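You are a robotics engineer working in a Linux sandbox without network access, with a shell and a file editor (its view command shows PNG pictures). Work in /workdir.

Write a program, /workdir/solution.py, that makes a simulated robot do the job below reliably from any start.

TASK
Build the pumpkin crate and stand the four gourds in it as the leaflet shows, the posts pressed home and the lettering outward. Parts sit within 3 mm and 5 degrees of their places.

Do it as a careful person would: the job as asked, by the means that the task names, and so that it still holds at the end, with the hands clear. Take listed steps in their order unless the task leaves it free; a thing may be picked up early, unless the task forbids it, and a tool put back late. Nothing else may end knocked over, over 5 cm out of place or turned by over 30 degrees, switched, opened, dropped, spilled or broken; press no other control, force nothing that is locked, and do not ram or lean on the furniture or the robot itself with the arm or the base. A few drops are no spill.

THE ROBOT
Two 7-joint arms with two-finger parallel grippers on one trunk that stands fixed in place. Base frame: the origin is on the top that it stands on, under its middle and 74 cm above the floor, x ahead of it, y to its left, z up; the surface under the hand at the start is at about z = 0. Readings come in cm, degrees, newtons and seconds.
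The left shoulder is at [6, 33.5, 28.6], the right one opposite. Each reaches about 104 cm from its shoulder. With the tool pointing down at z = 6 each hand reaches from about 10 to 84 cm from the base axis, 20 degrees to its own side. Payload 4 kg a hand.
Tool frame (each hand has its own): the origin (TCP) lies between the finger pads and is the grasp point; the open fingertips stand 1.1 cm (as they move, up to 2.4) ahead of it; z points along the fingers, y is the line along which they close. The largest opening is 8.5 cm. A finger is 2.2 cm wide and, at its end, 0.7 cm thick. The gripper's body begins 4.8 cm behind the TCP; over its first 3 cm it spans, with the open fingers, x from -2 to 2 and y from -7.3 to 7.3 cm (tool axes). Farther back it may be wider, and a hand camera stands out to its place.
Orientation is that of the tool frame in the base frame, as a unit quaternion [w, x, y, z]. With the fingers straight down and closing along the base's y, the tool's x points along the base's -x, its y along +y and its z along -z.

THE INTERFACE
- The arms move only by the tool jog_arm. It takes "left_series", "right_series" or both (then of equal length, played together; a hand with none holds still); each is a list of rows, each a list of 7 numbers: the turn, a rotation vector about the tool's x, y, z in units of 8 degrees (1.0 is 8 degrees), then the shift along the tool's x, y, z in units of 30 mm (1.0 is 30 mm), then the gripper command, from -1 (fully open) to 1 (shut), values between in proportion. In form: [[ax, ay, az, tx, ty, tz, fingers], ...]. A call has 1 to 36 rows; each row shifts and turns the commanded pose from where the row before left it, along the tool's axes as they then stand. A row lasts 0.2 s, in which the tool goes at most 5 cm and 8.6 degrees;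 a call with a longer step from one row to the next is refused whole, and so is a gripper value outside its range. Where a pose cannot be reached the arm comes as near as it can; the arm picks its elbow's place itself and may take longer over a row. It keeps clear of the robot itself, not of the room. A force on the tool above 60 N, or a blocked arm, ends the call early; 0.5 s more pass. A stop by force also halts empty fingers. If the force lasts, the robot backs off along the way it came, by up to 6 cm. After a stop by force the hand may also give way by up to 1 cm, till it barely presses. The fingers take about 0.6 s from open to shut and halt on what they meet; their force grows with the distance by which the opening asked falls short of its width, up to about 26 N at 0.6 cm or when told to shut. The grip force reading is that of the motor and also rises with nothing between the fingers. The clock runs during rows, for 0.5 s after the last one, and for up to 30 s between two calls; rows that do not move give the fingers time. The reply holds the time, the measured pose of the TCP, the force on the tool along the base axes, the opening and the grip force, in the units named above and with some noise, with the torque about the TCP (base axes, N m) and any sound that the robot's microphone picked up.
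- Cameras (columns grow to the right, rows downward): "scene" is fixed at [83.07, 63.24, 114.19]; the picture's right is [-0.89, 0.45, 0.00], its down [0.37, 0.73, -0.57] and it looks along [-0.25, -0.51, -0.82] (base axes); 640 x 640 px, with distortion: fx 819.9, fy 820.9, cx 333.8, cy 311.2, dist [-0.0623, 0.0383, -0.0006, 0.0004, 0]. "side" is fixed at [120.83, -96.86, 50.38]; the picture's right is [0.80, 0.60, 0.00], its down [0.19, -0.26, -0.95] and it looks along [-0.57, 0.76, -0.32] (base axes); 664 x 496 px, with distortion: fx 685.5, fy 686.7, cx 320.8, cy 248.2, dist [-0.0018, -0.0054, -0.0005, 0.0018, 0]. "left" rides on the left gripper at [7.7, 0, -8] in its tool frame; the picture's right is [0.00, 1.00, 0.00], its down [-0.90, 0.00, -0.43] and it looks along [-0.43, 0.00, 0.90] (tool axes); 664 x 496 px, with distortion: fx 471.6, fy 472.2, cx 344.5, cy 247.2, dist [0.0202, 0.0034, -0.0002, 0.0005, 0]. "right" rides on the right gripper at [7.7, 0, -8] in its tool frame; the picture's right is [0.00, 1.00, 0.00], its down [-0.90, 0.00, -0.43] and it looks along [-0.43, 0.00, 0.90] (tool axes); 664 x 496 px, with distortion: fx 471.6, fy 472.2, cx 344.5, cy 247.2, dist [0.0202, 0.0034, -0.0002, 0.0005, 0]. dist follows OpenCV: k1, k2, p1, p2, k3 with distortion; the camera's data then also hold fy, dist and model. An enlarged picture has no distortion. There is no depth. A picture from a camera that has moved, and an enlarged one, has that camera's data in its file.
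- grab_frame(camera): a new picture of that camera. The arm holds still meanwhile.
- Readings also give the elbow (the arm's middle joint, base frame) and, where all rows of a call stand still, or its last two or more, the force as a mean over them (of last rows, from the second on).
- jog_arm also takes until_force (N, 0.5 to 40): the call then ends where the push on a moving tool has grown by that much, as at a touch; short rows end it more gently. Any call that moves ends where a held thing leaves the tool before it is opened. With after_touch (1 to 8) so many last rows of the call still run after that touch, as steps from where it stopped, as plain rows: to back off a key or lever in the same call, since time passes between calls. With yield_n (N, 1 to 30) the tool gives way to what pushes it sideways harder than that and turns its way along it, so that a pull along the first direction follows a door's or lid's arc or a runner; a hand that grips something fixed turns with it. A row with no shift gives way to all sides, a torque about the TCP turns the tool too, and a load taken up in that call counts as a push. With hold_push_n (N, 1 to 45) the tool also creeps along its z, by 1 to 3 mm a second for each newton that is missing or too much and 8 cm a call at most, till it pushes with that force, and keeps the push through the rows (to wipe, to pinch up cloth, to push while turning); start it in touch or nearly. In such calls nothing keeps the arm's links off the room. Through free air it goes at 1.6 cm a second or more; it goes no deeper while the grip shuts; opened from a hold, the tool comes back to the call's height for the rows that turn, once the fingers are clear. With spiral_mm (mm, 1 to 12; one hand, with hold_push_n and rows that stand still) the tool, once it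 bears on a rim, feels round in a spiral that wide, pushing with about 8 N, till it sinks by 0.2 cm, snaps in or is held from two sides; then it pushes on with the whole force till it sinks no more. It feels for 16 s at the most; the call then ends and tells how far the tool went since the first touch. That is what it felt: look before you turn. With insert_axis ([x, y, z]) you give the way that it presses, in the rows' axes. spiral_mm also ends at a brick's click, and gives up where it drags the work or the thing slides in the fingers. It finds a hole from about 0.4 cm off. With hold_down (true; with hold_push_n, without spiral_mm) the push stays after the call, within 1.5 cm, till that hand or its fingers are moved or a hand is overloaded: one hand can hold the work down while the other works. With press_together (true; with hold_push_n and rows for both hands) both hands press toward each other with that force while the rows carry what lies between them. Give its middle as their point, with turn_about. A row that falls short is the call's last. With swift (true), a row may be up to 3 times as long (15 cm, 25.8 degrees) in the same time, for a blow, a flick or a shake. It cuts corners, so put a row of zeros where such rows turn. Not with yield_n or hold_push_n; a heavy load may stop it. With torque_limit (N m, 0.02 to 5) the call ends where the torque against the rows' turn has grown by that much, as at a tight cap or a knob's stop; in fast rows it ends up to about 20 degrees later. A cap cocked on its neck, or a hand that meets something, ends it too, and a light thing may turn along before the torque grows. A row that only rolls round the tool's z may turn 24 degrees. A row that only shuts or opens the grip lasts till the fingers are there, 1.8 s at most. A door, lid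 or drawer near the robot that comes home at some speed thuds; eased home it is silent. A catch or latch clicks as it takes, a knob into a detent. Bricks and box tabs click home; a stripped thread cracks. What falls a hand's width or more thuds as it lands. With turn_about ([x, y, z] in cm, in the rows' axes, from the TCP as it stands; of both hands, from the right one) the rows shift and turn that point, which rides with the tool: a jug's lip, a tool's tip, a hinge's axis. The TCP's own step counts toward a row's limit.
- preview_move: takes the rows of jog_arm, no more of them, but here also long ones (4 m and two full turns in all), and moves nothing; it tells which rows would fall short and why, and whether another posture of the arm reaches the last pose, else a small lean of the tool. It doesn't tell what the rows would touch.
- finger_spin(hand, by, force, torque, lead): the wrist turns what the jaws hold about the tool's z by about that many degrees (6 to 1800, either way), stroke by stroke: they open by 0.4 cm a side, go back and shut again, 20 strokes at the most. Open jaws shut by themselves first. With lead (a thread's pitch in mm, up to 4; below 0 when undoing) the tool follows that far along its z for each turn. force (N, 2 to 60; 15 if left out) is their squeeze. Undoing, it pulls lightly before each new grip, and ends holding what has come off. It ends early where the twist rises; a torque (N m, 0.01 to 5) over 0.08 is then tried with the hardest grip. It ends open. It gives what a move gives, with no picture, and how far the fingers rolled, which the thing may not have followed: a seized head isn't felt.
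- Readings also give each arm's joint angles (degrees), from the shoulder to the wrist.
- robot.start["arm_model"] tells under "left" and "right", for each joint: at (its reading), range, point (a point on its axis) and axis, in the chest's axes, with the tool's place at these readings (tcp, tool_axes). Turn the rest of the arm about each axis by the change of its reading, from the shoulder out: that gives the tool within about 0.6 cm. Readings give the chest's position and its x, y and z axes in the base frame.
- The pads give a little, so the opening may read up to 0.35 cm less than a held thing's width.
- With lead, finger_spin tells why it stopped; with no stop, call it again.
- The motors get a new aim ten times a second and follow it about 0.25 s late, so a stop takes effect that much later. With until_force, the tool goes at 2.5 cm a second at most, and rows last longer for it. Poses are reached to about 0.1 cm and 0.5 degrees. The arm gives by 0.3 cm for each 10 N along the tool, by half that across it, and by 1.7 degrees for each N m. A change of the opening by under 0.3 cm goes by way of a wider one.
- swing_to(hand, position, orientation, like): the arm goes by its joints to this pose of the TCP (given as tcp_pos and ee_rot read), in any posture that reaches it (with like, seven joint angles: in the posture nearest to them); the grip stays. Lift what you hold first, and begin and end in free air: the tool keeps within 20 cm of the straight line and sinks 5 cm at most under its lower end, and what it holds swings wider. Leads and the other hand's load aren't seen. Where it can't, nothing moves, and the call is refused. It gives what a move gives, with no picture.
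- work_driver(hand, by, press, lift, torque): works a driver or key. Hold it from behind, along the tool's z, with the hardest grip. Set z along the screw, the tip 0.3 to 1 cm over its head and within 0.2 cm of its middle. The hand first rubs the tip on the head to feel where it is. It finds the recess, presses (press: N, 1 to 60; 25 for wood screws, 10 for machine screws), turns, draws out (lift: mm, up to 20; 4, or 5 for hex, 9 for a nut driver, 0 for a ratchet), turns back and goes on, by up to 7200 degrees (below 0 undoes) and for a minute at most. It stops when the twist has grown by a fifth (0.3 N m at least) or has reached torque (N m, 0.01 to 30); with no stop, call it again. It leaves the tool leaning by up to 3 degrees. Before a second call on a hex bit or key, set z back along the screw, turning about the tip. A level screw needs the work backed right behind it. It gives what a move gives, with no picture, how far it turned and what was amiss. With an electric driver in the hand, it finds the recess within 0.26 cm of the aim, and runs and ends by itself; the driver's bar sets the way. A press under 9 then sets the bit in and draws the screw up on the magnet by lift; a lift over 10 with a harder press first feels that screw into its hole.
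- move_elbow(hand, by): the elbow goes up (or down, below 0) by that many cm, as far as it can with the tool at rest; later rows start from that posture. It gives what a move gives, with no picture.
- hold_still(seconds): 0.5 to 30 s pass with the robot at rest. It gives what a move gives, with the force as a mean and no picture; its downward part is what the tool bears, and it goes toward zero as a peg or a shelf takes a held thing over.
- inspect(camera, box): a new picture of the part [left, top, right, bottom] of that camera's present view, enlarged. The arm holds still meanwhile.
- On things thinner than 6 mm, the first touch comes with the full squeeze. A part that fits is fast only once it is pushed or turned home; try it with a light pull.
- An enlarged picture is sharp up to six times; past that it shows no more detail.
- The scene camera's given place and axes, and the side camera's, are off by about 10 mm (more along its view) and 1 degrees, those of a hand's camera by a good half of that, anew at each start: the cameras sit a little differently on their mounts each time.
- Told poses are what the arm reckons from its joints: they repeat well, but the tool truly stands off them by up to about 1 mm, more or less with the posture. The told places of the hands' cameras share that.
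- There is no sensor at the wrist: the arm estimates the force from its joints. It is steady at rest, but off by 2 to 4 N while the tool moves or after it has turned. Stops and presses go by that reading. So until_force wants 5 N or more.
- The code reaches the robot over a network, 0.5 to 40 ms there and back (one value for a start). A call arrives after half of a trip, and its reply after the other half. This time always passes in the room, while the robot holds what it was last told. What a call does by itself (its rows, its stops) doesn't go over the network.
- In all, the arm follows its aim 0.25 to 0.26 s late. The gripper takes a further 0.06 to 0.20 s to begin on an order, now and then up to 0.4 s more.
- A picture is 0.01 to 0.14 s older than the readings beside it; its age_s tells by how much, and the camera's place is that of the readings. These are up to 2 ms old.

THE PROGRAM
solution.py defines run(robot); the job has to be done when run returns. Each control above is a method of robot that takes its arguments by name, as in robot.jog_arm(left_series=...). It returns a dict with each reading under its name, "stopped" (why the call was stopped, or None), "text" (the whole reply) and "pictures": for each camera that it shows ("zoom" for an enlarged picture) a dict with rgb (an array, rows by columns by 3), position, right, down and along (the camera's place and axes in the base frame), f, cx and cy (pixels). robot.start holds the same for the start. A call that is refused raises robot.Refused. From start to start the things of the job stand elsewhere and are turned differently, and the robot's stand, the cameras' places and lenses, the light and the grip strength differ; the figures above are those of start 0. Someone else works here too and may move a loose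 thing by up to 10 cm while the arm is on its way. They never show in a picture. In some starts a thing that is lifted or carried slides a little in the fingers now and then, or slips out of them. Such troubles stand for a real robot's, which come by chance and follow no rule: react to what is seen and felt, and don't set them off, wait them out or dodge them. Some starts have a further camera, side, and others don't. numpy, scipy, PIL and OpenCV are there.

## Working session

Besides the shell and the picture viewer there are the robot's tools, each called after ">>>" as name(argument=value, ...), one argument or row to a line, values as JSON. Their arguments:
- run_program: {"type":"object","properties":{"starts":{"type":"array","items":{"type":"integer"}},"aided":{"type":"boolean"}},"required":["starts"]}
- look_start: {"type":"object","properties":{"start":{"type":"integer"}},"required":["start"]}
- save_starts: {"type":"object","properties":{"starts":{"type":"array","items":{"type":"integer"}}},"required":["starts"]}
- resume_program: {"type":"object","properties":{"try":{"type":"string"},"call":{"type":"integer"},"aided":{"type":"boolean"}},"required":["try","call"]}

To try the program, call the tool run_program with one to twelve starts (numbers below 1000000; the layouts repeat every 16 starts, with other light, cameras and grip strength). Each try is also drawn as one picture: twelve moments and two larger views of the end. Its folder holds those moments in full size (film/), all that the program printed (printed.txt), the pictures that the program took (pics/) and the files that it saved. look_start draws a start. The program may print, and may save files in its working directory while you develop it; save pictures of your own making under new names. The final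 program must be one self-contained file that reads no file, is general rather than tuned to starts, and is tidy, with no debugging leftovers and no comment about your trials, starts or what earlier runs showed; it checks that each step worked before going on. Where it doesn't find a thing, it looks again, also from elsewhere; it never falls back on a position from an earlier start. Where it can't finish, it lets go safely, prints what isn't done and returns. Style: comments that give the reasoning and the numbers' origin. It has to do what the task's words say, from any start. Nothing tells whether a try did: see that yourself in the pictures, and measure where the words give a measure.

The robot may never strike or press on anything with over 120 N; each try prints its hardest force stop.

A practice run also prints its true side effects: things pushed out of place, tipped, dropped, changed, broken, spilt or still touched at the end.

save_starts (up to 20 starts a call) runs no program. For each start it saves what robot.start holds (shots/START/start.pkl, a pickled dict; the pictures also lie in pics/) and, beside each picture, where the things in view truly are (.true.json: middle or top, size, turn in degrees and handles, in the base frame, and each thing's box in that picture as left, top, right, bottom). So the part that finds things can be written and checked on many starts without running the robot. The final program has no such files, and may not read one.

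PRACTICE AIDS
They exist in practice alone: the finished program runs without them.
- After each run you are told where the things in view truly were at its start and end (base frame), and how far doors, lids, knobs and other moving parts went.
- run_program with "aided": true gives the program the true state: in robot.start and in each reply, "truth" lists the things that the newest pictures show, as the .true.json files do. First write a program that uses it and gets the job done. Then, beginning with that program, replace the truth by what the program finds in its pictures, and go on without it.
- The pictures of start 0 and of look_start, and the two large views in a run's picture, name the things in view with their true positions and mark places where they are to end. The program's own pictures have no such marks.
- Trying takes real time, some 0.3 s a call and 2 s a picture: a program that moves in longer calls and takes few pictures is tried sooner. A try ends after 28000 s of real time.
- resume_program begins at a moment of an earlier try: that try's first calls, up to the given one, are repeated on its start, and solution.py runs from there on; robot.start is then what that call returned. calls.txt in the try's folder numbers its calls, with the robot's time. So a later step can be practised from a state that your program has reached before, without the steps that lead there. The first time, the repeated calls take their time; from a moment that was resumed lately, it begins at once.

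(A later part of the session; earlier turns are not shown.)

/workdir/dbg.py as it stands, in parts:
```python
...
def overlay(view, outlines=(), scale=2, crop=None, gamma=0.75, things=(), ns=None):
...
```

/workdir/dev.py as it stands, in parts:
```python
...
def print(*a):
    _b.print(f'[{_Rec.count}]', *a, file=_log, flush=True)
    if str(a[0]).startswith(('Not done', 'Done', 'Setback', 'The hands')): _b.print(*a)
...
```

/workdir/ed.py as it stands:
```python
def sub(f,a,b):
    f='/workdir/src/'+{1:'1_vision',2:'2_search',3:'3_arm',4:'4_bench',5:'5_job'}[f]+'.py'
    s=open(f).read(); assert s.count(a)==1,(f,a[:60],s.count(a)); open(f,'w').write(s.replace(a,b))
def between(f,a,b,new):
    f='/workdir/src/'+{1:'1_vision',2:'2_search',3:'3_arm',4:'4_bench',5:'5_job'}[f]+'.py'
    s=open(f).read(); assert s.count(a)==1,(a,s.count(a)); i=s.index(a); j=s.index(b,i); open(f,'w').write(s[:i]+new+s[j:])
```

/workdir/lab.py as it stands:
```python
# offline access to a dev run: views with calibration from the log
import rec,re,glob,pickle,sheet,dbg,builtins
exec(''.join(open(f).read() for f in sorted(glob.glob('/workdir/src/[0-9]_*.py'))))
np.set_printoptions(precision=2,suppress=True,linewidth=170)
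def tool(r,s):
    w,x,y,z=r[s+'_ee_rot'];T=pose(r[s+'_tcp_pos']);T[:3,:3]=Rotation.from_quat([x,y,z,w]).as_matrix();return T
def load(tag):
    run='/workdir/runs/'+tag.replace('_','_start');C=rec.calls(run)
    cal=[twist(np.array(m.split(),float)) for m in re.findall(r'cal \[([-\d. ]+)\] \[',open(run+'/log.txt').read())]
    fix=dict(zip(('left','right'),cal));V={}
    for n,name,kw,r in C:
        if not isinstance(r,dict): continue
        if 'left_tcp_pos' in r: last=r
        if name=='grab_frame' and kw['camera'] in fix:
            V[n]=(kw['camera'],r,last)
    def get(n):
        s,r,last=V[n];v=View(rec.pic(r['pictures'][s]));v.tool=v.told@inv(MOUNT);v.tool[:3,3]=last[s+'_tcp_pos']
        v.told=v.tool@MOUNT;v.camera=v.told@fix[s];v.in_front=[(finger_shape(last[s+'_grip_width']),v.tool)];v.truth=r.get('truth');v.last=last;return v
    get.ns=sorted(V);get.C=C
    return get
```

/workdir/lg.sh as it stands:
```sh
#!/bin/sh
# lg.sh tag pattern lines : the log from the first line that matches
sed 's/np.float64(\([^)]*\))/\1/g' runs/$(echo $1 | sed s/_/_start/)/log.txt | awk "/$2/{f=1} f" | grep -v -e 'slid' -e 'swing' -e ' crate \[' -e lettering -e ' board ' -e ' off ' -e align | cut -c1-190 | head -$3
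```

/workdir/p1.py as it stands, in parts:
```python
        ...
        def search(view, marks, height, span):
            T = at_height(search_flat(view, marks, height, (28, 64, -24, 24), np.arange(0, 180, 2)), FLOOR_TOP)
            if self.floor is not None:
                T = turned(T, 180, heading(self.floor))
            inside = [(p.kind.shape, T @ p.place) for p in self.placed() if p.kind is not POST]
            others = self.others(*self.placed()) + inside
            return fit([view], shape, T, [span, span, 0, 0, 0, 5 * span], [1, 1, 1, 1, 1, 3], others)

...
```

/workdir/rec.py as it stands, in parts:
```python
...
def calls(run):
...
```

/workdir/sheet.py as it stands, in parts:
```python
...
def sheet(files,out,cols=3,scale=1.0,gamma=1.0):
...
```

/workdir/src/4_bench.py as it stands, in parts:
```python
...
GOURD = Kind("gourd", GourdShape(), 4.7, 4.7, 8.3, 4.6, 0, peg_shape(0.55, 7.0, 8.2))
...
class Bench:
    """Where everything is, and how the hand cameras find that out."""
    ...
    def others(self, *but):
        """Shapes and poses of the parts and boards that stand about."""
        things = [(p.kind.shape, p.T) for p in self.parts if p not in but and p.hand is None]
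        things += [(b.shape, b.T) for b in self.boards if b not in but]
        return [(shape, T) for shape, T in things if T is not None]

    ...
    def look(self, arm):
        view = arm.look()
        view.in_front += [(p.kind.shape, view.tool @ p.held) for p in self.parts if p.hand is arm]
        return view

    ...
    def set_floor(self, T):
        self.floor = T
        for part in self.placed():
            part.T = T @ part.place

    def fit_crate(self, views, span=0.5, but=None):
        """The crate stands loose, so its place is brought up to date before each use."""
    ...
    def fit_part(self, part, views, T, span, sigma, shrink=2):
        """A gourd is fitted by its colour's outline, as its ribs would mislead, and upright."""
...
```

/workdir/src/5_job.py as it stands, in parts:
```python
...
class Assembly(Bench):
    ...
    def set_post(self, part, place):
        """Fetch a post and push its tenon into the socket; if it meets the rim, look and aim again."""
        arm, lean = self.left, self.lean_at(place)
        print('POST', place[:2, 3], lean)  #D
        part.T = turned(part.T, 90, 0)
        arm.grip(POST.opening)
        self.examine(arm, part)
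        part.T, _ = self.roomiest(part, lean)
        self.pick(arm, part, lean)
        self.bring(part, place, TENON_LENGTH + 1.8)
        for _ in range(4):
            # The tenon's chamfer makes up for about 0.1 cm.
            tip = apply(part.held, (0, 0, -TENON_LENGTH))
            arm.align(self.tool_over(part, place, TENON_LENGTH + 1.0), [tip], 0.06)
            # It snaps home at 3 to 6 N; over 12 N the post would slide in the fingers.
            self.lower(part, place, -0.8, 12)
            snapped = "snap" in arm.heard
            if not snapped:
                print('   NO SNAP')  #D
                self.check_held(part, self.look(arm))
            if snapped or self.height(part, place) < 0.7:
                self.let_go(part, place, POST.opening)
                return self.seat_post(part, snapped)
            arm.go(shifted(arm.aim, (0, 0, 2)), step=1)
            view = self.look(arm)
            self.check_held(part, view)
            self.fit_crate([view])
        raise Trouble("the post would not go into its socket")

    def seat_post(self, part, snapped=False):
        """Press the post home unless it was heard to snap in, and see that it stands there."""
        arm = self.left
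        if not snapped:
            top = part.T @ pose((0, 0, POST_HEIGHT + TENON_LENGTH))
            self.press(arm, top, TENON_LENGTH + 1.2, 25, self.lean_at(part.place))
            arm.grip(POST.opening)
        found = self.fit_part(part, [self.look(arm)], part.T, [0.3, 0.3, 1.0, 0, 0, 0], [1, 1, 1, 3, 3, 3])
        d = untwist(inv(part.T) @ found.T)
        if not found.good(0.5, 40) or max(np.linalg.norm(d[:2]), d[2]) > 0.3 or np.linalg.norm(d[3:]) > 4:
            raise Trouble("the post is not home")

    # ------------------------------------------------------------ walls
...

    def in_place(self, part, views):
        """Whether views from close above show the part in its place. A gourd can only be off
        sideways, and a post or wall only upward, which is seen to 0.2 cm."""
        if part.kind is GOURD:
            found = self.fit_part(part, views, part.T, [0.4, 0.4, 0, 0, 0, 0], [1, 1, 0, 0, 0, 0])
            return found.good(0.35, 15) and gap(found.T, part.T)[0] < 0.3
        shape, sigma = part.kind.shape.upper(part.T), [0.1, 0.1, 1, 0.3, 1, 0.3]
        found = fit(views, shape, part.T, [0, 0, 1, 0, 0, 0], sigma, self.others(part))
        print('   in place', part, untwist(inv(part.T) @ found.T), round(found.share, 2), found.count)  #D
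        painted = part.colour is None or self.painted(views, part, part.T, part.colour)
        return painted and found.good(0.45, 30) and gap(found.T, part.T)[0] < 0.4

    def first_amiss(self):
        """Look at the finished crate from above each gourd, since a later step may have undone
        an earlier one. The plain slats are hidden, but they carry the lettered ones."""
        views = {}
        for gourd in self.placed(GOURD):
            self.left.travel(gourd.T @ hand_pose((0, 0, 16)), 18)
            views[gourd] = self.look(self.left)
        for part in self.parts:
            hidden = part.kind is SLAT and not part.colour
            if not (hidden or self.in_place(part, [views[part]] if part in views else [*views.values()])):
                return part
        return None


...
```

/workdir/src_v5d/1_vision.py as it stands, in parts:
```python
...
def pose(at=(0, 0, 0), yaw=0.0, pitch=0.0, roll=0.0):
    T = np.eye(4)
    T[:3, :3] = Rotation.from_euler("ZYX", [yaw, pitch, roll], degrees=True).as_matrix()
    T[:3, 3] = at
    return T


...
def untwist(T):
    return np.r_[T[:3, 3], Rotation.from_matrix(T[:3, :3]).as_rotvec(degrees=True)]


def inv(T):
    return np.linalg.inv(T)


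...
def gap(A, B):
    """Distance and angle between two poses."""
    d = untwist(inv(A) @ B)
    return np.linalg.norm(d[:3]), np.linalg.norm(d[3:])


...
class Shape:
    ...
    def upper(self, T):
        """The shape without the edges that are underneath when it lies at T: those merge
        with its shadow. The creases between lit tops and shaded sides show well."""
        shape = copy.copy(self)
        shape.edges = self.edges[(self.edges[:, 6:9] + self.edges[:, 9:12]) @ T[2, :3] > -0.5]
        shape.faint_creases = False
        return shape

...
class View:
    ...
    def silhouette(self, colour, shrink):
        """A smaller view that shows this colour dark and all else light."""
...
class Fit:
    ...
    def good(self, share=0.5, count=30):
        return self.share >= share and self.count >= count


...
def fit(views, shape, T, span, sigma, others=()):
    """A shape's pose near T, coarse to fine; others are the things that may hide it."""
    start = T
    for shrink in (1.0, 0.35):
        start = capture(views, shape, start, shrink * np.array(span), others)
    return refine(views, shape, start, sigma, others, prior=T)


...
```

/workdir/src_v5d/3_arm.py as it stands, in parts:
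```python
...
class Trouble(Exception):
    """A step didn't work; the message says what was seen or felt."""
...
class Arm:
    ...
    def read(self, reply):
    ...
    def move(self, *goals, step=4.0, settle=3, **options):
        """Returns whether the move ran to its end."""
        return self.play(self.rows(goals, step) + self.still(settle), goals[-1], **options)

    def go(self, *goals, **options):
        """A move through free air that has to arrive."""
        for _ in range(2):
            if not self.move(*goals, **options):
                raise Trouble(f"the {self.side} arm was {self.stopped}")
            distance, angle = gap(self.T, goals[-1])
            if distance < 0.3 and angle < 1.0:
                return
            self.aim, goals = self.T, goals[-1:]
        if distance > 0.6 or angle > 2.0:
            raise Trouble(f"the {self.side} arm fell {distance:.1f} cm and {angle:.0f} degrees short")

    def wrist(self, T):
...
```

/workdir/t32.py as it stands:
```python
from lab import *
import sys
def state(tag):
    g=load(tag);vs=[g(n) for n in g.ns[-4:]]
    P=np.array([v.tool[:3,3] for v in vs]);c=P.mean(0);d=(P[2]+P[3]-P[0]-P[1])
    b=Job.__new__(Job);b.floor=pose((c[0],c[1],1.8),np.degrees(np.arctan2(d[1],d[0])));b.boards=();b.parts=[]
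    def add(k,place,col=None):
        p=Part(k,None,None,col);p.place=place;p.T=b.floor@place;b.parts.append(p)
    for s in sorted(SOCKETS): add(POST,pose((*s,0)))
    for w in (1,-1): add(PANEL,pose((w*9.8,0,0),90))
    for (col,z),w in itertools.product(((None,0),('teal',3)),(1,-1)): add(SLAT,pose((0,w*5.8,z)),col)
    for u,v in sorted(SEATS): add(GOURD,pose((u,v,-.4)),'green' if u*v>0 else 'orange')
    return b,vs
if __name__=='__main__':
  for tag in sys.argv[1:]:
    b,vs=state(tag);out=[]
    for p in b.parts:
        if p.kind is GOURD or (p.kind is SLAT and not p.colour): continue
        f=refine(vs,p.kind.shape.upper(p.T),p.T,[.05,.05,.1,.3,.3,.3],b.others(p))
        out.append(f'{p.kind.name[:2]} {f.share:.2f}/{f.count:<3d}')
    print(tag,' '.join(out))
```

```bash
cd /workdir; cat replay.py; cat rec.py; cat t33.py; ./lg.sh 027_2054 '\[87\]' 14
```

```text
# replay.py tag srcdir : run that source against the recorded replies; dump each search's inputs to cases/
import sys,glob,pickle,os,types,builtins,rec,numpy as np
tag,src=sys.argv[1:3]
run='/workdir/runs/'+tag.replace('_','_start');C=rec.calls(run)
M=types.ModuleType('sol');sys.modules['sol']=M
exec(''.join(open(f).read() for f in sorted(glob.glob(f'/workdir/{src}/[0-9]_*.py'))),M.__dict__)
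M.print=lambda *a:None
class Stop(BaseException):pass
class Fake:
    class Refused(Exception):pass
    def __init__(s): s.start=C[0][3]; s.n=1
    def __getattr__(s,name):
        def call(**kw):
            if s.n>=len(C): raise Stop
            n,nm,k,r=C[s.n]
            if nm!=name: print('diverged at',n,nm,name); raise Stop
            s.n+=1
            if isinstance(r,str): raise s.Refused(r)
            r=dict(r)
            if name=='grab_frame': r['pictures']={c:rec.pic(p) for c,p in r['pictures'].items()}
            s.last=r; return r
        return call
F=Fake();os.makedirs('cases',exist_ok=True)
for fn in ('find_wooden','find_gourd'):
    def mk(fn,orig):
        def hook(self,part,views,x,relief):
            found=orig(self,part,views,x,relief)
            pickle.dump(dict(tag=tag,fn=fn,ns=[c[0] for c in C[:F.n] if c[1]=='grab_frame'][-5:],cams=[v.camera for v in views],floor=self.floor,boards=[b.T for b in self.boards],
              parts=[(p.kind.name,p.colour,p.T,p.place,p.letters) for p in self.parts],k=self.parts.index(part),x=x,found=(found.T,found.share,found.count)),open(f'cases/{tag}_{F.n-1}.pkl','wb'))
            print(F.n-1,part,found.T[:3,3].round(2),round(found.share,2),found.count,flush=True);return found
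        return hook
    setattr(M.Bench,fn,mk(fn,getattr(M.Bench,fn)))
try: M.run(F)
except Stop: pass
import pickle,glob,cv2,json,numpy as np
def calls(run):
    out=[];f=open(run+'/calls.pkl','rb')
    while True:
        try: out.append(pickle.load(f))
        except EOFError: break
    k=0
    files=sorted(glob.glob(run+'/pics/*.png'),key=lambda f:int(f.split('/')[-1].split('_')[0]))
    later=[f for f in files if not f.split('/')[-1].startswith('000_')]
    for n,name,kw,r in out:
        if isinstance(r,dict) and r.get('pictures'):
            for c,p in r['pictures'].items():
                if n==0: p['file']=f'{run}/pics/000_{c}.png'
                else: p['file']=later[k];k+=1
    return out
def pic(p):
    p=dict(p);p['rgb']=cv2.imread(p['file'])[:,:,::-1].copy();return p
from t32 import *
for tag in sys.argv[1:]:
    b,vs=state(tag);out=[];t=time.time() if 0 else 0
    for p in b.parts:
        if p.kind is GOURD or (p.kind is SLAT and not p.colour): continue
        f=fit(vs,p.kind.shape.upper(p.T),p.T,[0,0,1,0,0,0],[.1,.1,1,.3,1,.3],b.others(p))
        d=untwist(inv(p.T)@f.T)
        out.append(f'{p.kind.name[:2]} {f.share:.2f} {np.hypot(*d[:2]):.2f} {d[2]:+.2f}'+(f' {b.painted(vs,p,p.T,"teal")}' if p.colour else ''))
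    print(tag,'|'.join(out))
[87]     lower [-0.   -0.01  0.82  0.11 -0.    0.02] [ 0.5 -1.  -0.8] True 
[87]    NO SNAP
[88]    fit post [ 0.04  0.    0.02  0.   -0.1  -0.21] 0.76 89
[90]    fit post [ 0.12  0.    0.05 -0.   -0.59  0.04] 0.85 99
[92]     lower [ 0.01 -0.02 -0.08  0.04 -0.13 -0.15] [-3.7  2.6  8.9] False snap
[95]    fit post [-0.05  0.02 -0.19  0.17 -0.1  -0.1 ] 0.68 117
[95] POST [-9.8  5.8] 0
[98]    fit post [ 0.04 -0.16  0.    0.    0.   -0.39] 0.97 165
[98]    room [0.6, 0.6, 0.6]
[101]    fit post [-0.02  0.01  0.    0.    0.    0.15] 0.89 150
[102]    grip 2.18 [-0.6  0.7  0.5]
[103]    fit post [-0.08 -0.01 -0.08 -0.    0.18  0.04] 0.9 88
[108]    fit post [ 0.05  0.01  0.04 -0.   -0.06 -0.04] 0.85 99
[110]    fit post [ 0.12  0.    0.01  0.   -1.03  0.26] 0.79 92
```

```bash
cd /workdir; python - <<'E'
from lab import *
import glob
rows=[]
for run in sorted(glob.glob('runs/027_*')):
    C=rec.calls(run)
    for i,(n,name,kw,r) in enumerate(C):
        if name=='jog_arm' and kw.get('until_force')==12 and 'right_series' in kw and r['right_tcp_pos'][2]<4.4 and r['right_grip_width']>2:
            r2=C[i+2][3]
            rows.append((run[14:],n,r['right_tcp_pos'],r.get('right_mean force'),r2.get('right_contact_force'),r2.get('right_tcp_pos')))
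for r in rows: builtins.print(*r)
E
```

```text
133 231 [63.51, -28.29, 4.0] [0.88, 0.83, -0.45] [0.6, 0.5, -0.5] [63.52, -28.29, 4.0]
133 264 [58.6, -28.64, 3.98] [0.76, -0.78, 0.11] [0.7, -0.9, -0.3] [58.6, -28.64, 3.99]
133 301 [53.68, -29.06, 3.93] [-0.03, 0.87, -0.36] [0.0, 1.0, 0.1] [53.68, -29.06, 3.94]
133 335 [48.38, -29.43, 3.94] [-0.41, -0.32, -0.39] [-0.1, -0.5, 0.5] [48.39, -29.43, 3.96]
2007 195 [63.94, -31.02, 4.01] [-0.54, 1.16, 1.97] [-0.6, 1.1, 2.3] [63.94, -31.02, 4.01]
2007 229 [58.82, -31.14, 3.9] [-1.7, -0.83, 1.08] [-0.1, -0.3, 0.6] [58.83, -31.14, 3.92]
2007 264 [53.82, -31.28, 3.97] [-1.27, 2.48, 0.09] [-1.5, 2.4, 0.1] [53.82, -31.28, 3.97]
2007 296 [48.77, -31.39, 3.96] [-1.4, -1.3, 1.81] [-1.6, -1.3, 1.5] [48.78, -31.39, 3.96]
2022 220 [58.11, -29.97, 3.91] [0.39, -0.02, -0.16] [0.5, 0.4, -0.1] [58.12, -29.97, 3.91]
2022 268 [53.19, -29.62, 4.04] [-1.27, 1.41, -1.57] [-1.9, 1.3, -2.0] [53.2, -29.62, 4.04]
2022 304 [48.21, -29.25, 3.97] [0.27, 0.18, -0.68] [0.3, 0.3, -0.5] [48.22, -29.25, 3.97]
2022 358 [43.0, -28.99, 3.97] [2.08, 0.03, -0.27] [1.6, 1.0, 0.1] [43.01, -28.98, 3.98]
2040 193 [64.54, -34.63, 4.11] [1.57, -0.04, -0.51] [1.4, 0.0, -0.7] [64.54, -34.63, 4.11]
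2040 225 [59.6, -35.13, 4.06] [-1.51, -0.78, -0.82] [-1.6, -0.2, -1.4] [59.6, -35.13, 4.06]
2040 261 [54.62, -35.48, 3.94] [-0.57, 0.66, 2.21] [-0.6, 0.4, 2.1] [54.62, -35.48, 3.93]
2040 294 [49.53, -36.04, 3.81] [-0.26, -0.79, 0.7] None None
2040 295 [49.65, -36.13, 4.14] [-0.79, 1.18, -0.28] [-0.5, 1.5, -0.2] [49.65, -36.13, 4.13]
2045 196 [63.0, -25.28, 3.97] [1.82, -3.29, -0.89] [1.5, -3.7, -0.2] [63.01, -25.28, 3.98]
2045 227 [57.88, -25.74, 3.9] [-1.07, 0.89, -1.56] [-0.7, -0.1, -1.4] [57.9, -25.74, 3.9]
2045 265 [52.85, -26.01, 3.89] [1.48, 0.73, -0.28] [2.9, 0.0, -1.6] [52.89, -26.01, 3.93]
2045 299 [48.03, -26.41, 4.02] [2.32, -0.32, 1.68] [0.9, 0.1, 2.3] [48.02, -26.4, 4.01]
2052 197 [59.83, -25.85, 3.97] [0.26, -1.39, 0.53] [0.2, -0.9, 0.4] [59.83, -25.85, 3.98]
2052 233 [54.75, -25.8, 3.9] [0.63, 0.43, 1.46] [0.8, 0.3, 1.2] [54.77, -25.8, 3.9]
2052 269 [49.92, -25.82, 3.9] [1.3, 1.16, 3.2] [1.2, 1.7, 3.5] [49.91, -25.82, 3.93]
2052 307 [44.88, -25.96, 4.19] [-1.85, -2.3, 0.56] [-1.6, -2.1, 0.2] [44.89, -25.96, 4.18]
2053 227 [63.57, -28.33, 4.0] [-2.16, -1.87, 3.13] [-2.2, 0.2, 2.3] [63.59, -28.32, 4.0]
2053 258 [63.33, -28.24, 4.15] [-1.22, 0.58, 0.69] [0.2, 1.3, -0.5] [63.34, -28.24, 4.17]
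2053 291 [58.51, -28.6, 3.97] [-3.12, 0.4, 2.0] [-1.7, 2.4, 0.9] [58.49, -28.6, 4.0]
2053 324 [53.47, -28.92, 4.03] [1.94, 1.19, 0.45] [0.8, -0.2, 0.9] [53.48, -28.92, 4.02]
2053 357 [48.28, -29.48, 4.07] [0.23, 0.88, 1.08] [-1.0, -0.6, 1.6] [48.28, -29.48, 4.08]
2054 230 [58.1, -29.86, 4.05] [-0.02, 1.5, 2.0] [-0.1, 0.7, 1.2] [58.11, -29.87, 4.07]
2054 271 [53.02, -29.48, 3.91] [1.38, -0.84, 2.05] [1.1, 0.7, 2.6] [53.04, -29.48, 3.95]
2054 306 [48.17, -29.2, 3.99] [0.17, -0.35, 0.87] [0.3, 0.6, 0.4] [48.18, -29.21, 3.99]
2054 341 [43.05, -28.81, 3.96] [-0.26, -0.73, -0.17] [0.8, -0.3, -0.2] [43.07, -28.81, 3.96]
```

```bash
cd /workdir; cat > t38.py <<'E'
import sys,glob,types,rec,numpy as np,copy
np.set_printoptions(precision=2,suppress=True,linewidth=170)
for tag in sys.argv[1:]:
    run='/workdir/runs/'+tag.replace('_','_start');C=rec.calls(run)
    M=types.ModuleType('sol');sys.modules['sol']=M
    exec(''.join(open(f).read() for f in sorted(glob.glob(f'/workdir/src_v5d/[0-9]_*.py'))),M.__dict__)
    M.print=lambda *a:None
    class Stop(BaseException):pass
    class Fake:
        class Refused(Exception):pass
        def __init__(s): s.start=C[0][3]; s.n=1
        def __getattr__(s,name):
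            def call(**kw):
                n,nm,k,r=C[s.n]
                if nm!=name: print('diverged at',n,nm,name); raise Stop
                s.n+=1
                if isinstance(r,str): raise s.Refused(r)
                r=dict(r)
                if name=='grab_frame': r['pictures']={c:rec.pic(p) for c,p in r['pictures'].items()}
                s.last=r; return r
            return call
    F=Fake();orig=M.Bench.fit_part
    def hook(self,part,views,T,span,sigma,shrink=2):
        f=orig(self,part,views,T,span,sigma,shrink)
        if part.kind is M.POST and span[2]==1.0:
            keep=self.floor;out=[]
            ok=self.fit_crate(views,0.3,part);sh=M.untwist(M.inv(keep)@self.floor)[[0,1,5]]
            for dz in (0,-0.5,-1.0):
                T2=part.T@M.pose((0,0,dz))
                g=M.fit(views,part.kind.shape.upper(T2),T2,[0,0,1,0,0,0],[0.1,0.1,1,0.3,1,0.3],self.others(part))
                out.append(f'{M.untwist(M.inv(T2)@g.T)[:3]} {g.share:.2f} {g.count}')
            print(tag,F.n-1,M.untwist(M.inv(T)@f.T)[:3],'crate',ok,sh,*out,flush=True)
            self.set_floor(keep)
        return f
    M.Bench.fit_part=hook
    def stop(*a): raise Stop
    M.Bench.watch=stop
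    try: M.run(F)
    except Stop: pass
E
(python t38.py 027_2022 027_133 027_2007 027_2040 > v/a.txt 2>&1 &  python t38.py 027_2053 027_2054 027_2052 027_2045 > v/b.txt 2>&1; wait); cat v/a.txt v/b.txt
```

```text
027_2022 57 [-0.38 -0.03 -0.44] crate True [ 0.02  0.16 -0.42] [-0.05  0.02 -0.15] 0.78 139 [-0.05  0.02  0.34] 0.77 138 [-0.06  0.02  0.83] 0.77 138
027_2022 83 [-0.13  0.02 -0.38] crate True [ 0.01 -0.    0.05] [-0.04  0.01 -0.11] 0.76 150 [-0.04  0.01  0.38] 0.77 152 [-0.05  0.01  0.86] 0.77 152
027_2022 103 [-0.08  0.01 -0.2 ] crate True [0.01 0.   0.02] [-0.07  0.01 -0.12] 0.89 163 [-0.08  0.01  0.37] 0.90 164 [-0.08  0.01  0.86] 0.90 165
027_2022 124 [-0.09  0.02 -0.21] crate True [ 0.01 -0.01  0.11] [-0.05  0.   -0.16] 0.83 148 [-0.05  0.    0.33] 0.83 147 [-0.05  0.    0.83] 0.83 148
027_2022 146 [-0.08 -0.01 -0.23] crate True [-0.   -0.02  0.06] [-0.06  0.01 -0.17] 0.79 144 [-0.06  0.01  0.32] 0.80 145 [-0.07  0.01  0.8 ] 0.80 146
027_133 58 [-0.18 -0.05 -0.29] crate True [-0.01  0.04 -0.18] [-0.09 -0.01 -0.17] 0.83 120 [-0.1  -0.01  0.31] 0.83 120 [-0.1  -0.01  0.8 ] 0.83 120
027_133 79 [-0.06 -0.02 -0.06] crate True [-0.01  0.01 -0.08] [-0.06 -0.01 -0.03] 0.90 131 [-0.06 -0.01  0.46] 0.90 132 [-0.06 -0.01  0.96] 0.90 131
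027_133 99 [-0.06  0.01 -0.23] crate True [ 0.02 -0.02 -0.07] [-0.08 -0.   -0.18] 0.88 129 [-0.08 -0.    0.32] 0.88 129 [-0.08 -0.    0.81] 0.88 129
027_133 119 [-0.03  0.01  0.03] crate True [0.   0.   0.06] [-0.01  0.01  0.03] 0.84 123 [-0.02  0.01  0.52] 0.84 123 [-0.02  0.01  1.01] 0.84 123
027_2007 57 [-0.01 -0.01 -0.11] crate True [-0.03 -0.02  0.14] [-0.05 -0.01 -0.08] 0.83 151 [-0.05 -0.01  0.42] 0.83 151 [-0.05 -0.01  0.91] 0.83 151
027_2007 77 [-0.12 -0.   -0.07] crate True [-0.01  0.05 -0.17] [-0.06  0.   -0.05] 0.95 173 [-0.06  0.    0.45] 0.95 173 [-0.06  0.    0.94] 0.95 173
027_2007 98 [ 0.   -0.03 -0.04] crate True [-0.03 -0.02 -0.06] [-0.02  0.   -0.02] 0.82 150 [-0.02  0.    0.47] 0.82 150 [-0.02  0.    0.97] 0.82 150
027_2007 118 [-0.04  0.    0.01] crate True [0.03 0.01 0.09] [-0.02 -0.01  0.  ] 0.93 164 [-0.02 -0.01  0.5 ] 0.93 164 [-0.02 -0.01  0.99] 0.93 164
027_2040 58 [-0.  -0.  -0.3] crate True [-0.02 -0.04  0.01] [-0.06  0.01 -0.26] 0.92 91 [-0.07  0.01  0.23] 0.92 91 [-0.07  0.01  0.71] 0.93 92
027_2040 79 [-0.02 -0.   -0.03] crate True [ 0.01  0.   -0.05] [-0.02 -0.01  0.01] 0.90 132 [-0.02 -0.01  0.5 ] 0.90 132 [-0.02 -0.01  1.  ] 0.90 132
027_2040 99 [-0.03  0.02 -0.18] crate True [ 0.05 -0.02 -0.03] [-0.06 -0.01 -0.07] 0.91 134 [-0.07 -0.01  0.42] 0.91 134 [-0.07 -0.01  0.9 ] 0.90 133
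027_2040 119 [ 0.01 -0.02 -0.08] crate True [-0.03 -0.03 -0.11] [-0.04 -0.   -0.01] 0.84 124 [-0.04 -0.    0.48] 0.84 124 [-0.04 -0.    0.97] 0.85 125
027_2053 64 [-0.28 -0.11 -0.4 ] crate True [-0.07  0.1  -0.36] [-0.08  0.   -0.22] 0.80 117 [-0.09  0.    0.26] 0.80 118 [-0.09 -0.    0.74] 0.81 119
027_2053 89 [-0.11  0.   -0.34] crate True [-0.02  0.    0.03] [-0.03  0.03 -0.08] 0.81 148 [-0.03  0.03  0.4 ] 0.82 150 [-0.03  0.03  0.89] 0.83 151
027_2053 110 [-0.02 -0.02 -0.17] crate True [-0.01 -0.02  0.08] [-0.05 -0.01 -0.11] 0.95 142 [-0.05 -0.01  0.38] 0.95 141 [-0.06 -0.01  0.87] 0.94 140
027_2053 130 [-0.04 -0.02 -0.18] crate True [ 0.01 -0.02  0.02] [-0.06 -0.01 -0.08] 0.82 122 [-0.06 -0.01  0.41] 0.81 121 [-0.07 -0.01  0.89] 0.81 120
027_2053 152 [-0.06 -0.02 -0.1 ] crate True [ 0.01 -0.02  0.17] [-0.01 -0.01 -0.03] 0.82 121 [-0.01 -0.01  0.46] 0.83 122 [-0.01 -0.01  0.95] 0.83 122
027_2054 95 [-0.05  0.02 -0.19] crate True [-0.   -0.02  0.06] [-0.04  0.01 -0.13] 0.72 131 [-0.04  0.01  0.36] 0.71 130 [-0.04  0.01  0.84] 0.71 130
027_2054 115 [-0.19  0.01 -0.02] crate True [-0.01  0.09 -0.38] [-0.01  0.   -0.04] 0.87 158 [-0.01  0.    0.45] 0.87 157 [-0.02  0.    0.92] 0.86 152
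027_2054 135 [-0.05  0.01 -0.13] crate True [ 0.03  0.   -0.21] [-0.03  0.   -0.07] 0.88 161 [-0.03  0.    0.42] 0.88 161 [-0.03  0.    0.91] 0.88 161
027_2054 156 [-0.03  0.03 -0.03] crate True [ 0.02  0.02 -0.06] [ 0.02  0.01 -0.04] 0.78 142 [0.02 0.01 0.45] 0.77 141 [0.02 0.01 0.94] 0.78 142
027_2052 59 [-0.1  -0.03 -0.28] crate True [ 0.01 -0.   -0.05] [-0.08 -0.03 -0.2 ] 0.84 123 [-0.08 -0.03  0.29] 0.84 123 [-0.09 -0.03  0.78] 0.84 123
027_2052 80 [-0.05  0.01 -0.01] crate True [ 0.01  0.02 -0.03] [-0.03 -0.01  0.  ] 0.93 137 [-0.03 -0.01  0.5 ] 0.93 137 [-0.04 -0.01  0.99] 0.93 137
027_2052 101 [-0.08  0.03 -0.1 ] crate True [ 0.02 -0.01  0.15] [-0.05 -0.   -0.09] 0.95 138 [-0.05 -0.    0.41] 0.95 138 [-0.05 -0.    0.9 ] 0.95 138
027_2052 123 [-0.06 -0.01 -0.08] crate True [ 0.02 -0.    0.11] [-0.04 -0.01 -0.1 ] 0.85 125 [-0.04 -0.01  0.39] 0.85 125 [-0.04 -0.01  0.88] 0.86 127
027_2045 58 [-0.13  0.01 -0.34] crate True [-0.01 -0.    0.01] [-0.11  0.02 -0.23] 0.93 164 [-0.11  0.02  0.26] 0.93 164 [-0.11  0.02  0.75] 0.93 163
027_2045 78 [-0.03  0.   -0.07] crate True [0.   0.   0.04] [-0.06  0.01 -0.05] 0.91 161 [-0.07  0.01  0.45] 0.91 161 [-0.07  0.01  0.94] 0.91 160
027_2045 99 [-0.09  0.01 -0.16] crate True [0.02 0.02 0.01] [-0.06  0.   -0.12] 0.94 166 [-0.06  0.    0.38] 0.94 166 [-0.07  0.    0.88] 0.94 166
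027_2045 121 [-0.02 -0.01 -0.04] crate True [ 0.01 -0.02  0.02] [-0.03 -0.01 -0.02] 0.83 146 [-0.04 -0.01  0.48] 0.84 148 [-0.04 -0.01  0.97] 0.84 148
```

```bash
cd /workdir; python - <<'E'
import re,glob,collections,numpy as np
S=collections.defaultdict(list)
for f in glob.glob('runs/027_*/log.txt')+glob.glob('runs/023_*/log.txt'):
    for l in open(f):
        m=re.search(r'in place (.*?) \[(.*?)\] ([\d.]+) (\d+)',l)
        if m: S[m[1]].append([*map(float,m[2].split()),float(m[3]),int(m[4])])
for k,v in S.items():
    v=np.array(v);print(k,len(v),'xy',np.sort(np.hypot(v[:,0],v[:,1]))[-3:].round(2),'z',np.sort(v[:,2])[[0,1,2,-3,-2,-1]],'share',np.sort(v[:,6])[:3],np.sort(v[:,7])[:3])
E
grep -h "fit gourd" runs/027_2040/log.txt runs/027_start2040/log.txt 2>/dev/null| tail -8;  grep -h "fit gourd" runs/027_start2007/log.txt | tail -4
```

```text
post 44 xy [0.11 0.13 0.15] z [-0.12 -0.11 -0.1   0.05  0.07  0.12] share [0.81 0.84 0.84] [156. 166. 166.]
end panel 22 xy [0.1  0.11 0.13] z [-0.06 -0.06 -0.04  0.08  0.09  0.13] share [0.68 0.77 0.79] [ 98. 102. 105.]
teal slat 22 xy [0.13 0.17 0.17] z [-1.02 -0.48 -0.35  0.17  0.17  0.3 ] share [0.22 0.57 0.95] [ 27. 118. 141.]
[390]    fit gourd [-0.02  0.06  0.    0.    0.    0.  ] 0.79 34
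[393]    fit gourd [-0.17 -0.71  0.    0.    0.    0.  ] 0.7 42
[396]    fit gourd [ 0.01 -0.02  0.    0.    0.    0.  ] 0.81 35
[411]    fit gourd [ 0.01 -0.06  0.    0.    0.    0.  ] 0.53 32
[419]    fit gourd [0.05 0.06 0.   0.   0.   0.  ] 0.73 44
[419]    fit gourd [-0.03  0.06  0.    0.    0.    0.  ] 0.79 34
[419]    fit gourd [-0.05  0.1   0.    0.    0.    0.  ] 0.81 35
[419]    fit gourd [ 0.06 -0.03  0.    0.    0.    0.  ] 0.42 25
[414]    fit gourd [0.03 0.05 0.   0.   0.   0.  ] 0.7 42
[414]    fit gourd [ 0.    0.01  0.    0.    0.   -0.  ] 0.82 36
[414]    fit gourd [-0.01  0.    0.    0.    0.   -0.  ] 0.8 36
[414]    fit gourd [-0.04  0.02  0.    0.    0.   -0.  ] 0.5 30
```

```bash
cd /workdir; grep "in place teal" runs/027_*/log.txt runs/023_*/log.txt | cut -c1-140; cat t32.py
```

```text
runs/027_start133/log.txt:[466]    in place teal slat [-0.03  0.06  0.02 -0.31  0.05  0.13] 1.0 396
runs/027_start133/log.txt:[466]    in place teal slat [-0.04  0.09  0.16 -0.07  0.21  0.  ] 1.0 218
runs/027_start2007/log.txt:[414]    in place teal slat [-0.02  0.05  0.03 -0.1   0.36  0.  ] 0.98 388
runs/027_start2007/log.txt:[414]    in place teal slat [ 0.01  0.07 -0.05 -0.05  0.1   0.04] 0.97 196
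runs/027_start2022/log.txt:[476]    in place teal slat [ 0.03 -0.   -0.05 -0.2   0.    0.26] 1.0 381
runs/027_start2022/log.txt:[476]    in place teal slat [-0.09  0.14  0.3  -0.11 -0.22 -0.  ] 0.95 235
runs/027_start2040/log.txt:[419]    in place teal slat [-0.09 -0.06 -0.09 -0.16  0.11  0.05] 0.99 396
runs/027_start2040/log.txt:[419]    in place teal slat [-0.05  0.08  0.17 -0.07 -0.12 -0.08] 0.98 246
runs/027_start2045/log.txt:[425]    in place teal slat [ 0.02 -0.01 -0.   -0.21 -0.05 -0.11] 0.99 403
runs/027_start2045/log.txt:[425]    in place teal slat [ 0.01 -0.01 -0.04 -0.02 -0.03 -0.08] 0.97 453
runs/027_start2052/log.txt:[425]    in place teal slat [-0.03  0.06  0.01 -0.2   0.05  0.  ] 1.0 391
runs/027_start2052/log.txt:[425]    in place teal slat [ 0.02  0.07  0.07 -0.03 -0.07 -0.05] 1.0 219
runs/027_start2053/log.txt:[473]    in place teal slat [-0.01 -0.   -0.08 -0.09  0.35 -0.21] 0.96 371
runs/027_start2053/log.txt:[473]    in place teal slat [-0.    0.02 -0.09 -0.02 -0.19  0.02] 0.95 182
runs/027_start2054/log.txt:[487]    in place teal slat [ 0.03 -0.07 -0.09 -0.16 -0.07  0.03] 1.0 396
runs/027_start2054/log.txt:[487]    in place teal slat [-0.06  0.11  0.17 -0.1   0.04 -0.  ] 0.99 240
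runs/023_start130/log.txt:[592]    in place teal slat [-0.01  0.12 -0.06 -0.2   0.01 -0.11] 0.99 366
runs/023_start130/log.txt:[592]    in place teal slat [-0.03  0.04 -1.02 -0.02 -0.1  -0.02] 0.22 27
runs/023_start130/log.txt:[871]    in place teal slat [ 0.05  0.16  0.02 -0.22  0.16  0.18] 1.0 400
runs/023_start130/log.txt:[871]    in place teal slat [-0.    0.08 -0.35 -0.04  0.33  0.16] 0.95 118
runs/023_start139/log.txt:[458]    in place teal slat [-0.05 -0.07 -0.04 -0.11 -0.   -0.03] 0.99 395
runs/023_start139/log.txt:[458]    in place teal slat [ 0.    0.01 -0.48 -0.01  0.1   0.02] 0.57 141
from lab import *
import sys
def state(tag):
    g=load(tag);vs=[g(n) for n in g.ns[-4:]]
    P=np.array([v.tool[:3,3] for v in vs]);c=P.mean(0);d=(P[2]+P[3]-P[0]-P[1])
    b=Job.__new__(Job);b.floor=pose((c[0],c[1],1.8),np.degrees(np.arctan2(d[1],d[0])));b.boards=();b.parts=[]
    def add(k,place,col=None):
        p=Part(k,None,None,col);p.place=place;p.T=b.floor@place;b.parts.append(p)
    for s in sorted(SOCKETS): add(POST,pose((*s,0)))
    for w in (1,-1): add(PANEL,pose((w*9.8,0,0),90))
    for (col,z),w in itertools.product(((None,0),('teal',3)),(1,-1)): add(SLAT,pose((0,w*5.8,z)),col)
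    for u,v in sorted(SEATS): add(GOURD,pose((u,v,-.4)),'green' if u*v>0 else 'orange')
    return b,vs
if __name__=='__main__':
  for tag in sys.argv[1:]:
    b,vs=state(tag);out=[]
    for p in b.parts:
        if p.kind is GOURD or (p.kind is SLAT and not p.colour): continue
        f=refine(vs,p.kind.shape.upper(p.T),p.T,[.05,.05,.1,.3,.3,.3],b.others(p))
        out.append(f'{p.kind.name[:2]} {f.share:.2f}/{f.count:<3d}')
    print(tag,' '.join(out))
```

```bash
cd /workdir; cat > t39.py <<'E'
from t32 import *
ims=[]
for tag in ('027_2040','027_2007'):
    b,vs=state(tag)
    for k in (0,3):
        v=vs[k];p=[p for p in b.parts if p.kind is GOURD][k]
        s=v.silhouette(p.colour,2)
        f=fit([s],GOURD.shape,p.T,[.4,.4,0,0,0,0],[1,1,0,0,0,0],b.others(p))
        print(tag,p.colour,f.share,f.count)
        ims+=[dbg.overlay(v,(),1),dbg.overlay(s,f.outlines,2)]
sheet.sheet(ims,'v/t.png',4,0.7)
E
python t39.py
```

```text
027_2040 green 0.65 39
027_2040 green 0.4166666666666667 25
027_2007 green 0.5740740740740741 31
027_2007 green 0.48333333333333334 29
```

View /workdir/v/t.png

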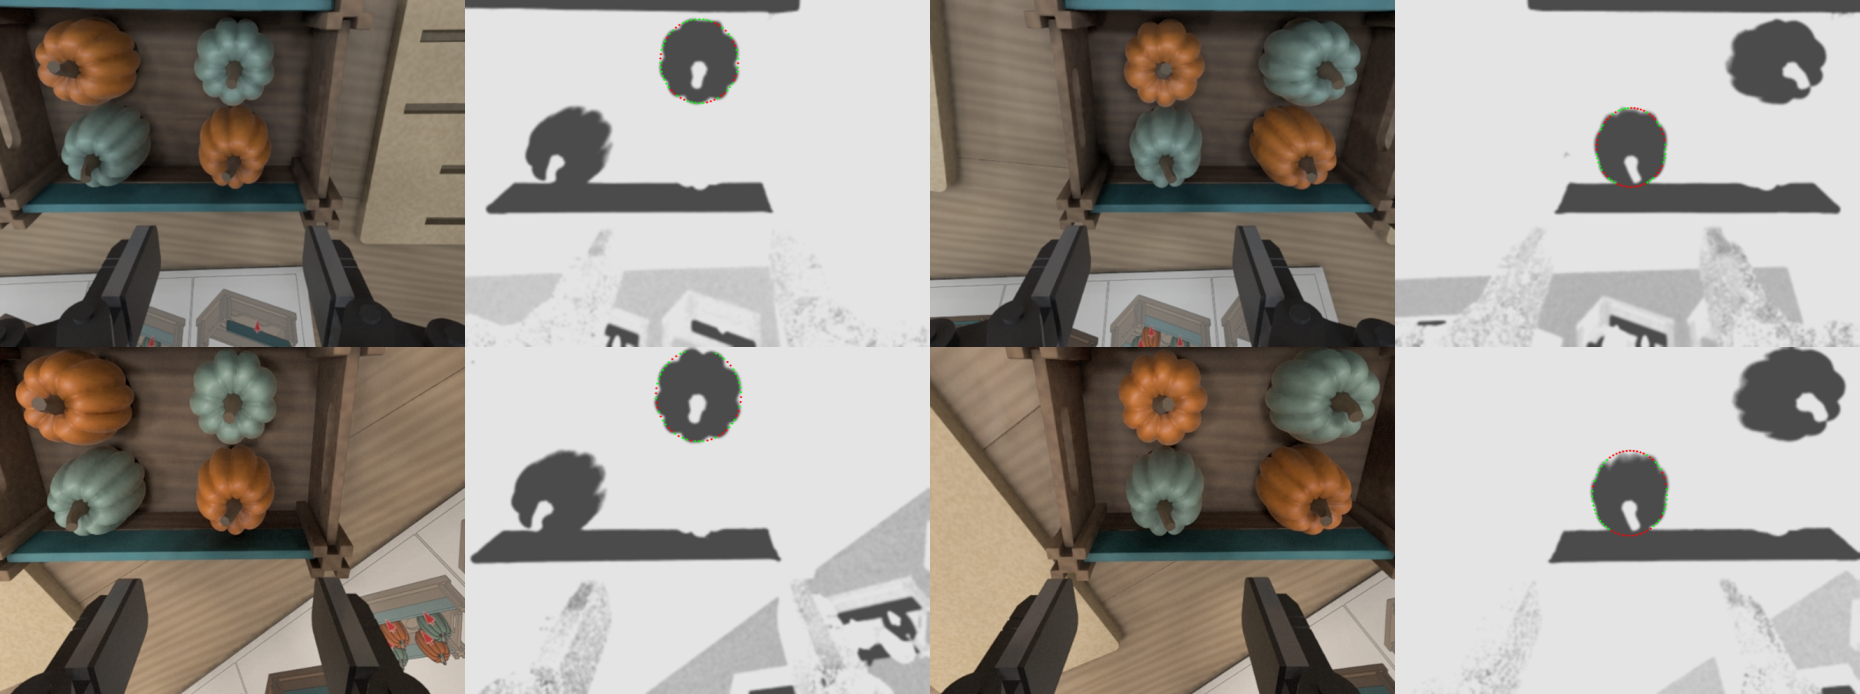

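```bash
cd /workdir; python - <<'E'
from ed import *
sub(3,"""            if not self.move(*goals, **options):
                raise Trouble(f"the {self.side} arm was {self.stopped}")
            distance, angle = gap(self.T, goals[-1])
            if distance < 0.3 and angle < 1.0:
                return
""","""            self.move(*goals, **options)
            distance, angle = gap(self.T, goals[-1])
            arrived = distance < 0.3 and angle < 1.0
            # A light touch, true or misjudged, does no harm once the tool is there.
            if self.stopped and not (arrived and "until_force" in options):
                raise Trouble(f"the {self.side} arm was {self.stopped}")
            if arrived:
                return
""")
sub(5,"""        found = self.fit_part(part, [self.look(arm)], part.T, [0.3, 0.3, 1.0, 0, 0, 0], [1, 1, 1, 3, 3, 3])
        d = untwist(inv(part.T) @ found.T)
        if not found.good(0.5, 40) or max(np.linalg.norm(d[:2]), d[2]) > 0.3 or np.linalg.norm(d[3:]) > 4:
            raise Trouble("the post is not home")
""","""        view = self.look(arm)
        self.fit_crate([view], 0.3, part)  # the tenon's chamfer may have drawn the crate along
        if self.rise(part, [view]) > 0.25:
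            raise Trouble("the post is not home")
""")
between(5,"    def in_place(self, part, views):","    def first_amiss(self):",'''    def rise(self, part, views):
        """How far over its place a post or wall is seen, or infinity if it isn't there. Socket
        and grooves allow no other way of being off. From above, this is good to about 0.3 cm."""
        shape, sigma = part.kind.shape.upper(part.T), [0.1, 0.1, 1, 0.3, 1, 0.3]
        found = fit(views, shape, part.T, [0, 0, 1, 0, 0, 0], sigma, self.others(part))
        print('   in place', part, untwist(inv(part.T) @ found.T), round(found.share, 2), found.count)  #D
        x, y, z = (inv(part.T) @ found.T)[:3, 3]
        return z if found.good(0.45, 30) and np.hypot(x, y) < 0.35 and z > -0.6 else np.inf

    def in_place(self, part, views):
        """Whether views from close above show the part in its place."""
        if part.kind is GOURD:
            # Shade hides part of its outline, and a green one's merges with the teal slat.
            found = self.fit_part(part, views, part.T, [0.4, 0.4, 0, 0, 0, 0], [1, 1, 0, 0, 0, 0])
            return found.good(0.3, 15) and gap(found.T, part.T)[0] < 0.3
        painted = part.colour is None or self.painted(views, part, part.T, part.colour)
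        return painted and self.rise(part, views) < 0.5

''')
E
cat ed.py; sed -n '/def rise/,/def first_amiss/p' src/5_job.py; ./build.sh
```

```text
def sub(f,a,b):
    f='/workdir/src/'+{1:'1_vision',2:'2_search',3:'3_arm',4:'4_bench',5:'5_job'}[f]+'.py'
    s=open(f).read(); assert s.count(a)==1,(f,a[:60],s.count(a)); open(f,'w').write(s.replace(a,b))
def between(f,a,b,new):
    f='/workdir/src/'+{1:'1_vision',2:'2_search',3:'3_arm',4:'4_bench',5:'5_job'}[f]+'.py'
    s=open(f).read(); assert s.count(a)==1,(a,s.count(a)); i=s.index(a); j=s.index(b,i); open(f,'w').write(s[:i]+new+s[j:])
    def rise(self, part, views):
        """How far over its place a post or wall is seen, or infinity if it isn't there. Socket
        and grooves allow no other way of being off. From above, this is good to about 0.3 cm."""
        shape, sigma = part.kind.shape.upper(part.T), [0.1, 0.1, 1, 0.3, 1, 0.3]
        found = fit(views, shape, part.T, [0, 0, 1, 0, 0, 0], sigma, self.others(part))
        print('   in place', part, untwist(inv(part.T) @ found.T), round(found.share, 2), found.count)  #D
        x, y, z = (inv(part.T) @ found.T)[:3, 3]
        return z if found.good(0.45, 30) and np.hypot(x, y) < 0.35 and z > -0.6 else np.inf

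    def in_place(self, part, views):
        """Whether views from close above show the part in its place."""
        if part.kind is GOURD:
            # Shade hides part of its outline, and a green one's merges with the teal slat.
            found = self.fit_part(part, views, part.T, [0.4, 0.4, 0, 0, 0, 0], [1, 1, 0, 0, 0, 0])
            return found.good(0.3, 15) and gap(found.T, part.T)[0] < 0.3
        painted = part.colour is None or self.painted(views, part, part.T, part.colour)
        return painted and self.rise(part, views) < 0.5

    def first_amiss(self):
2411 solution.py
```

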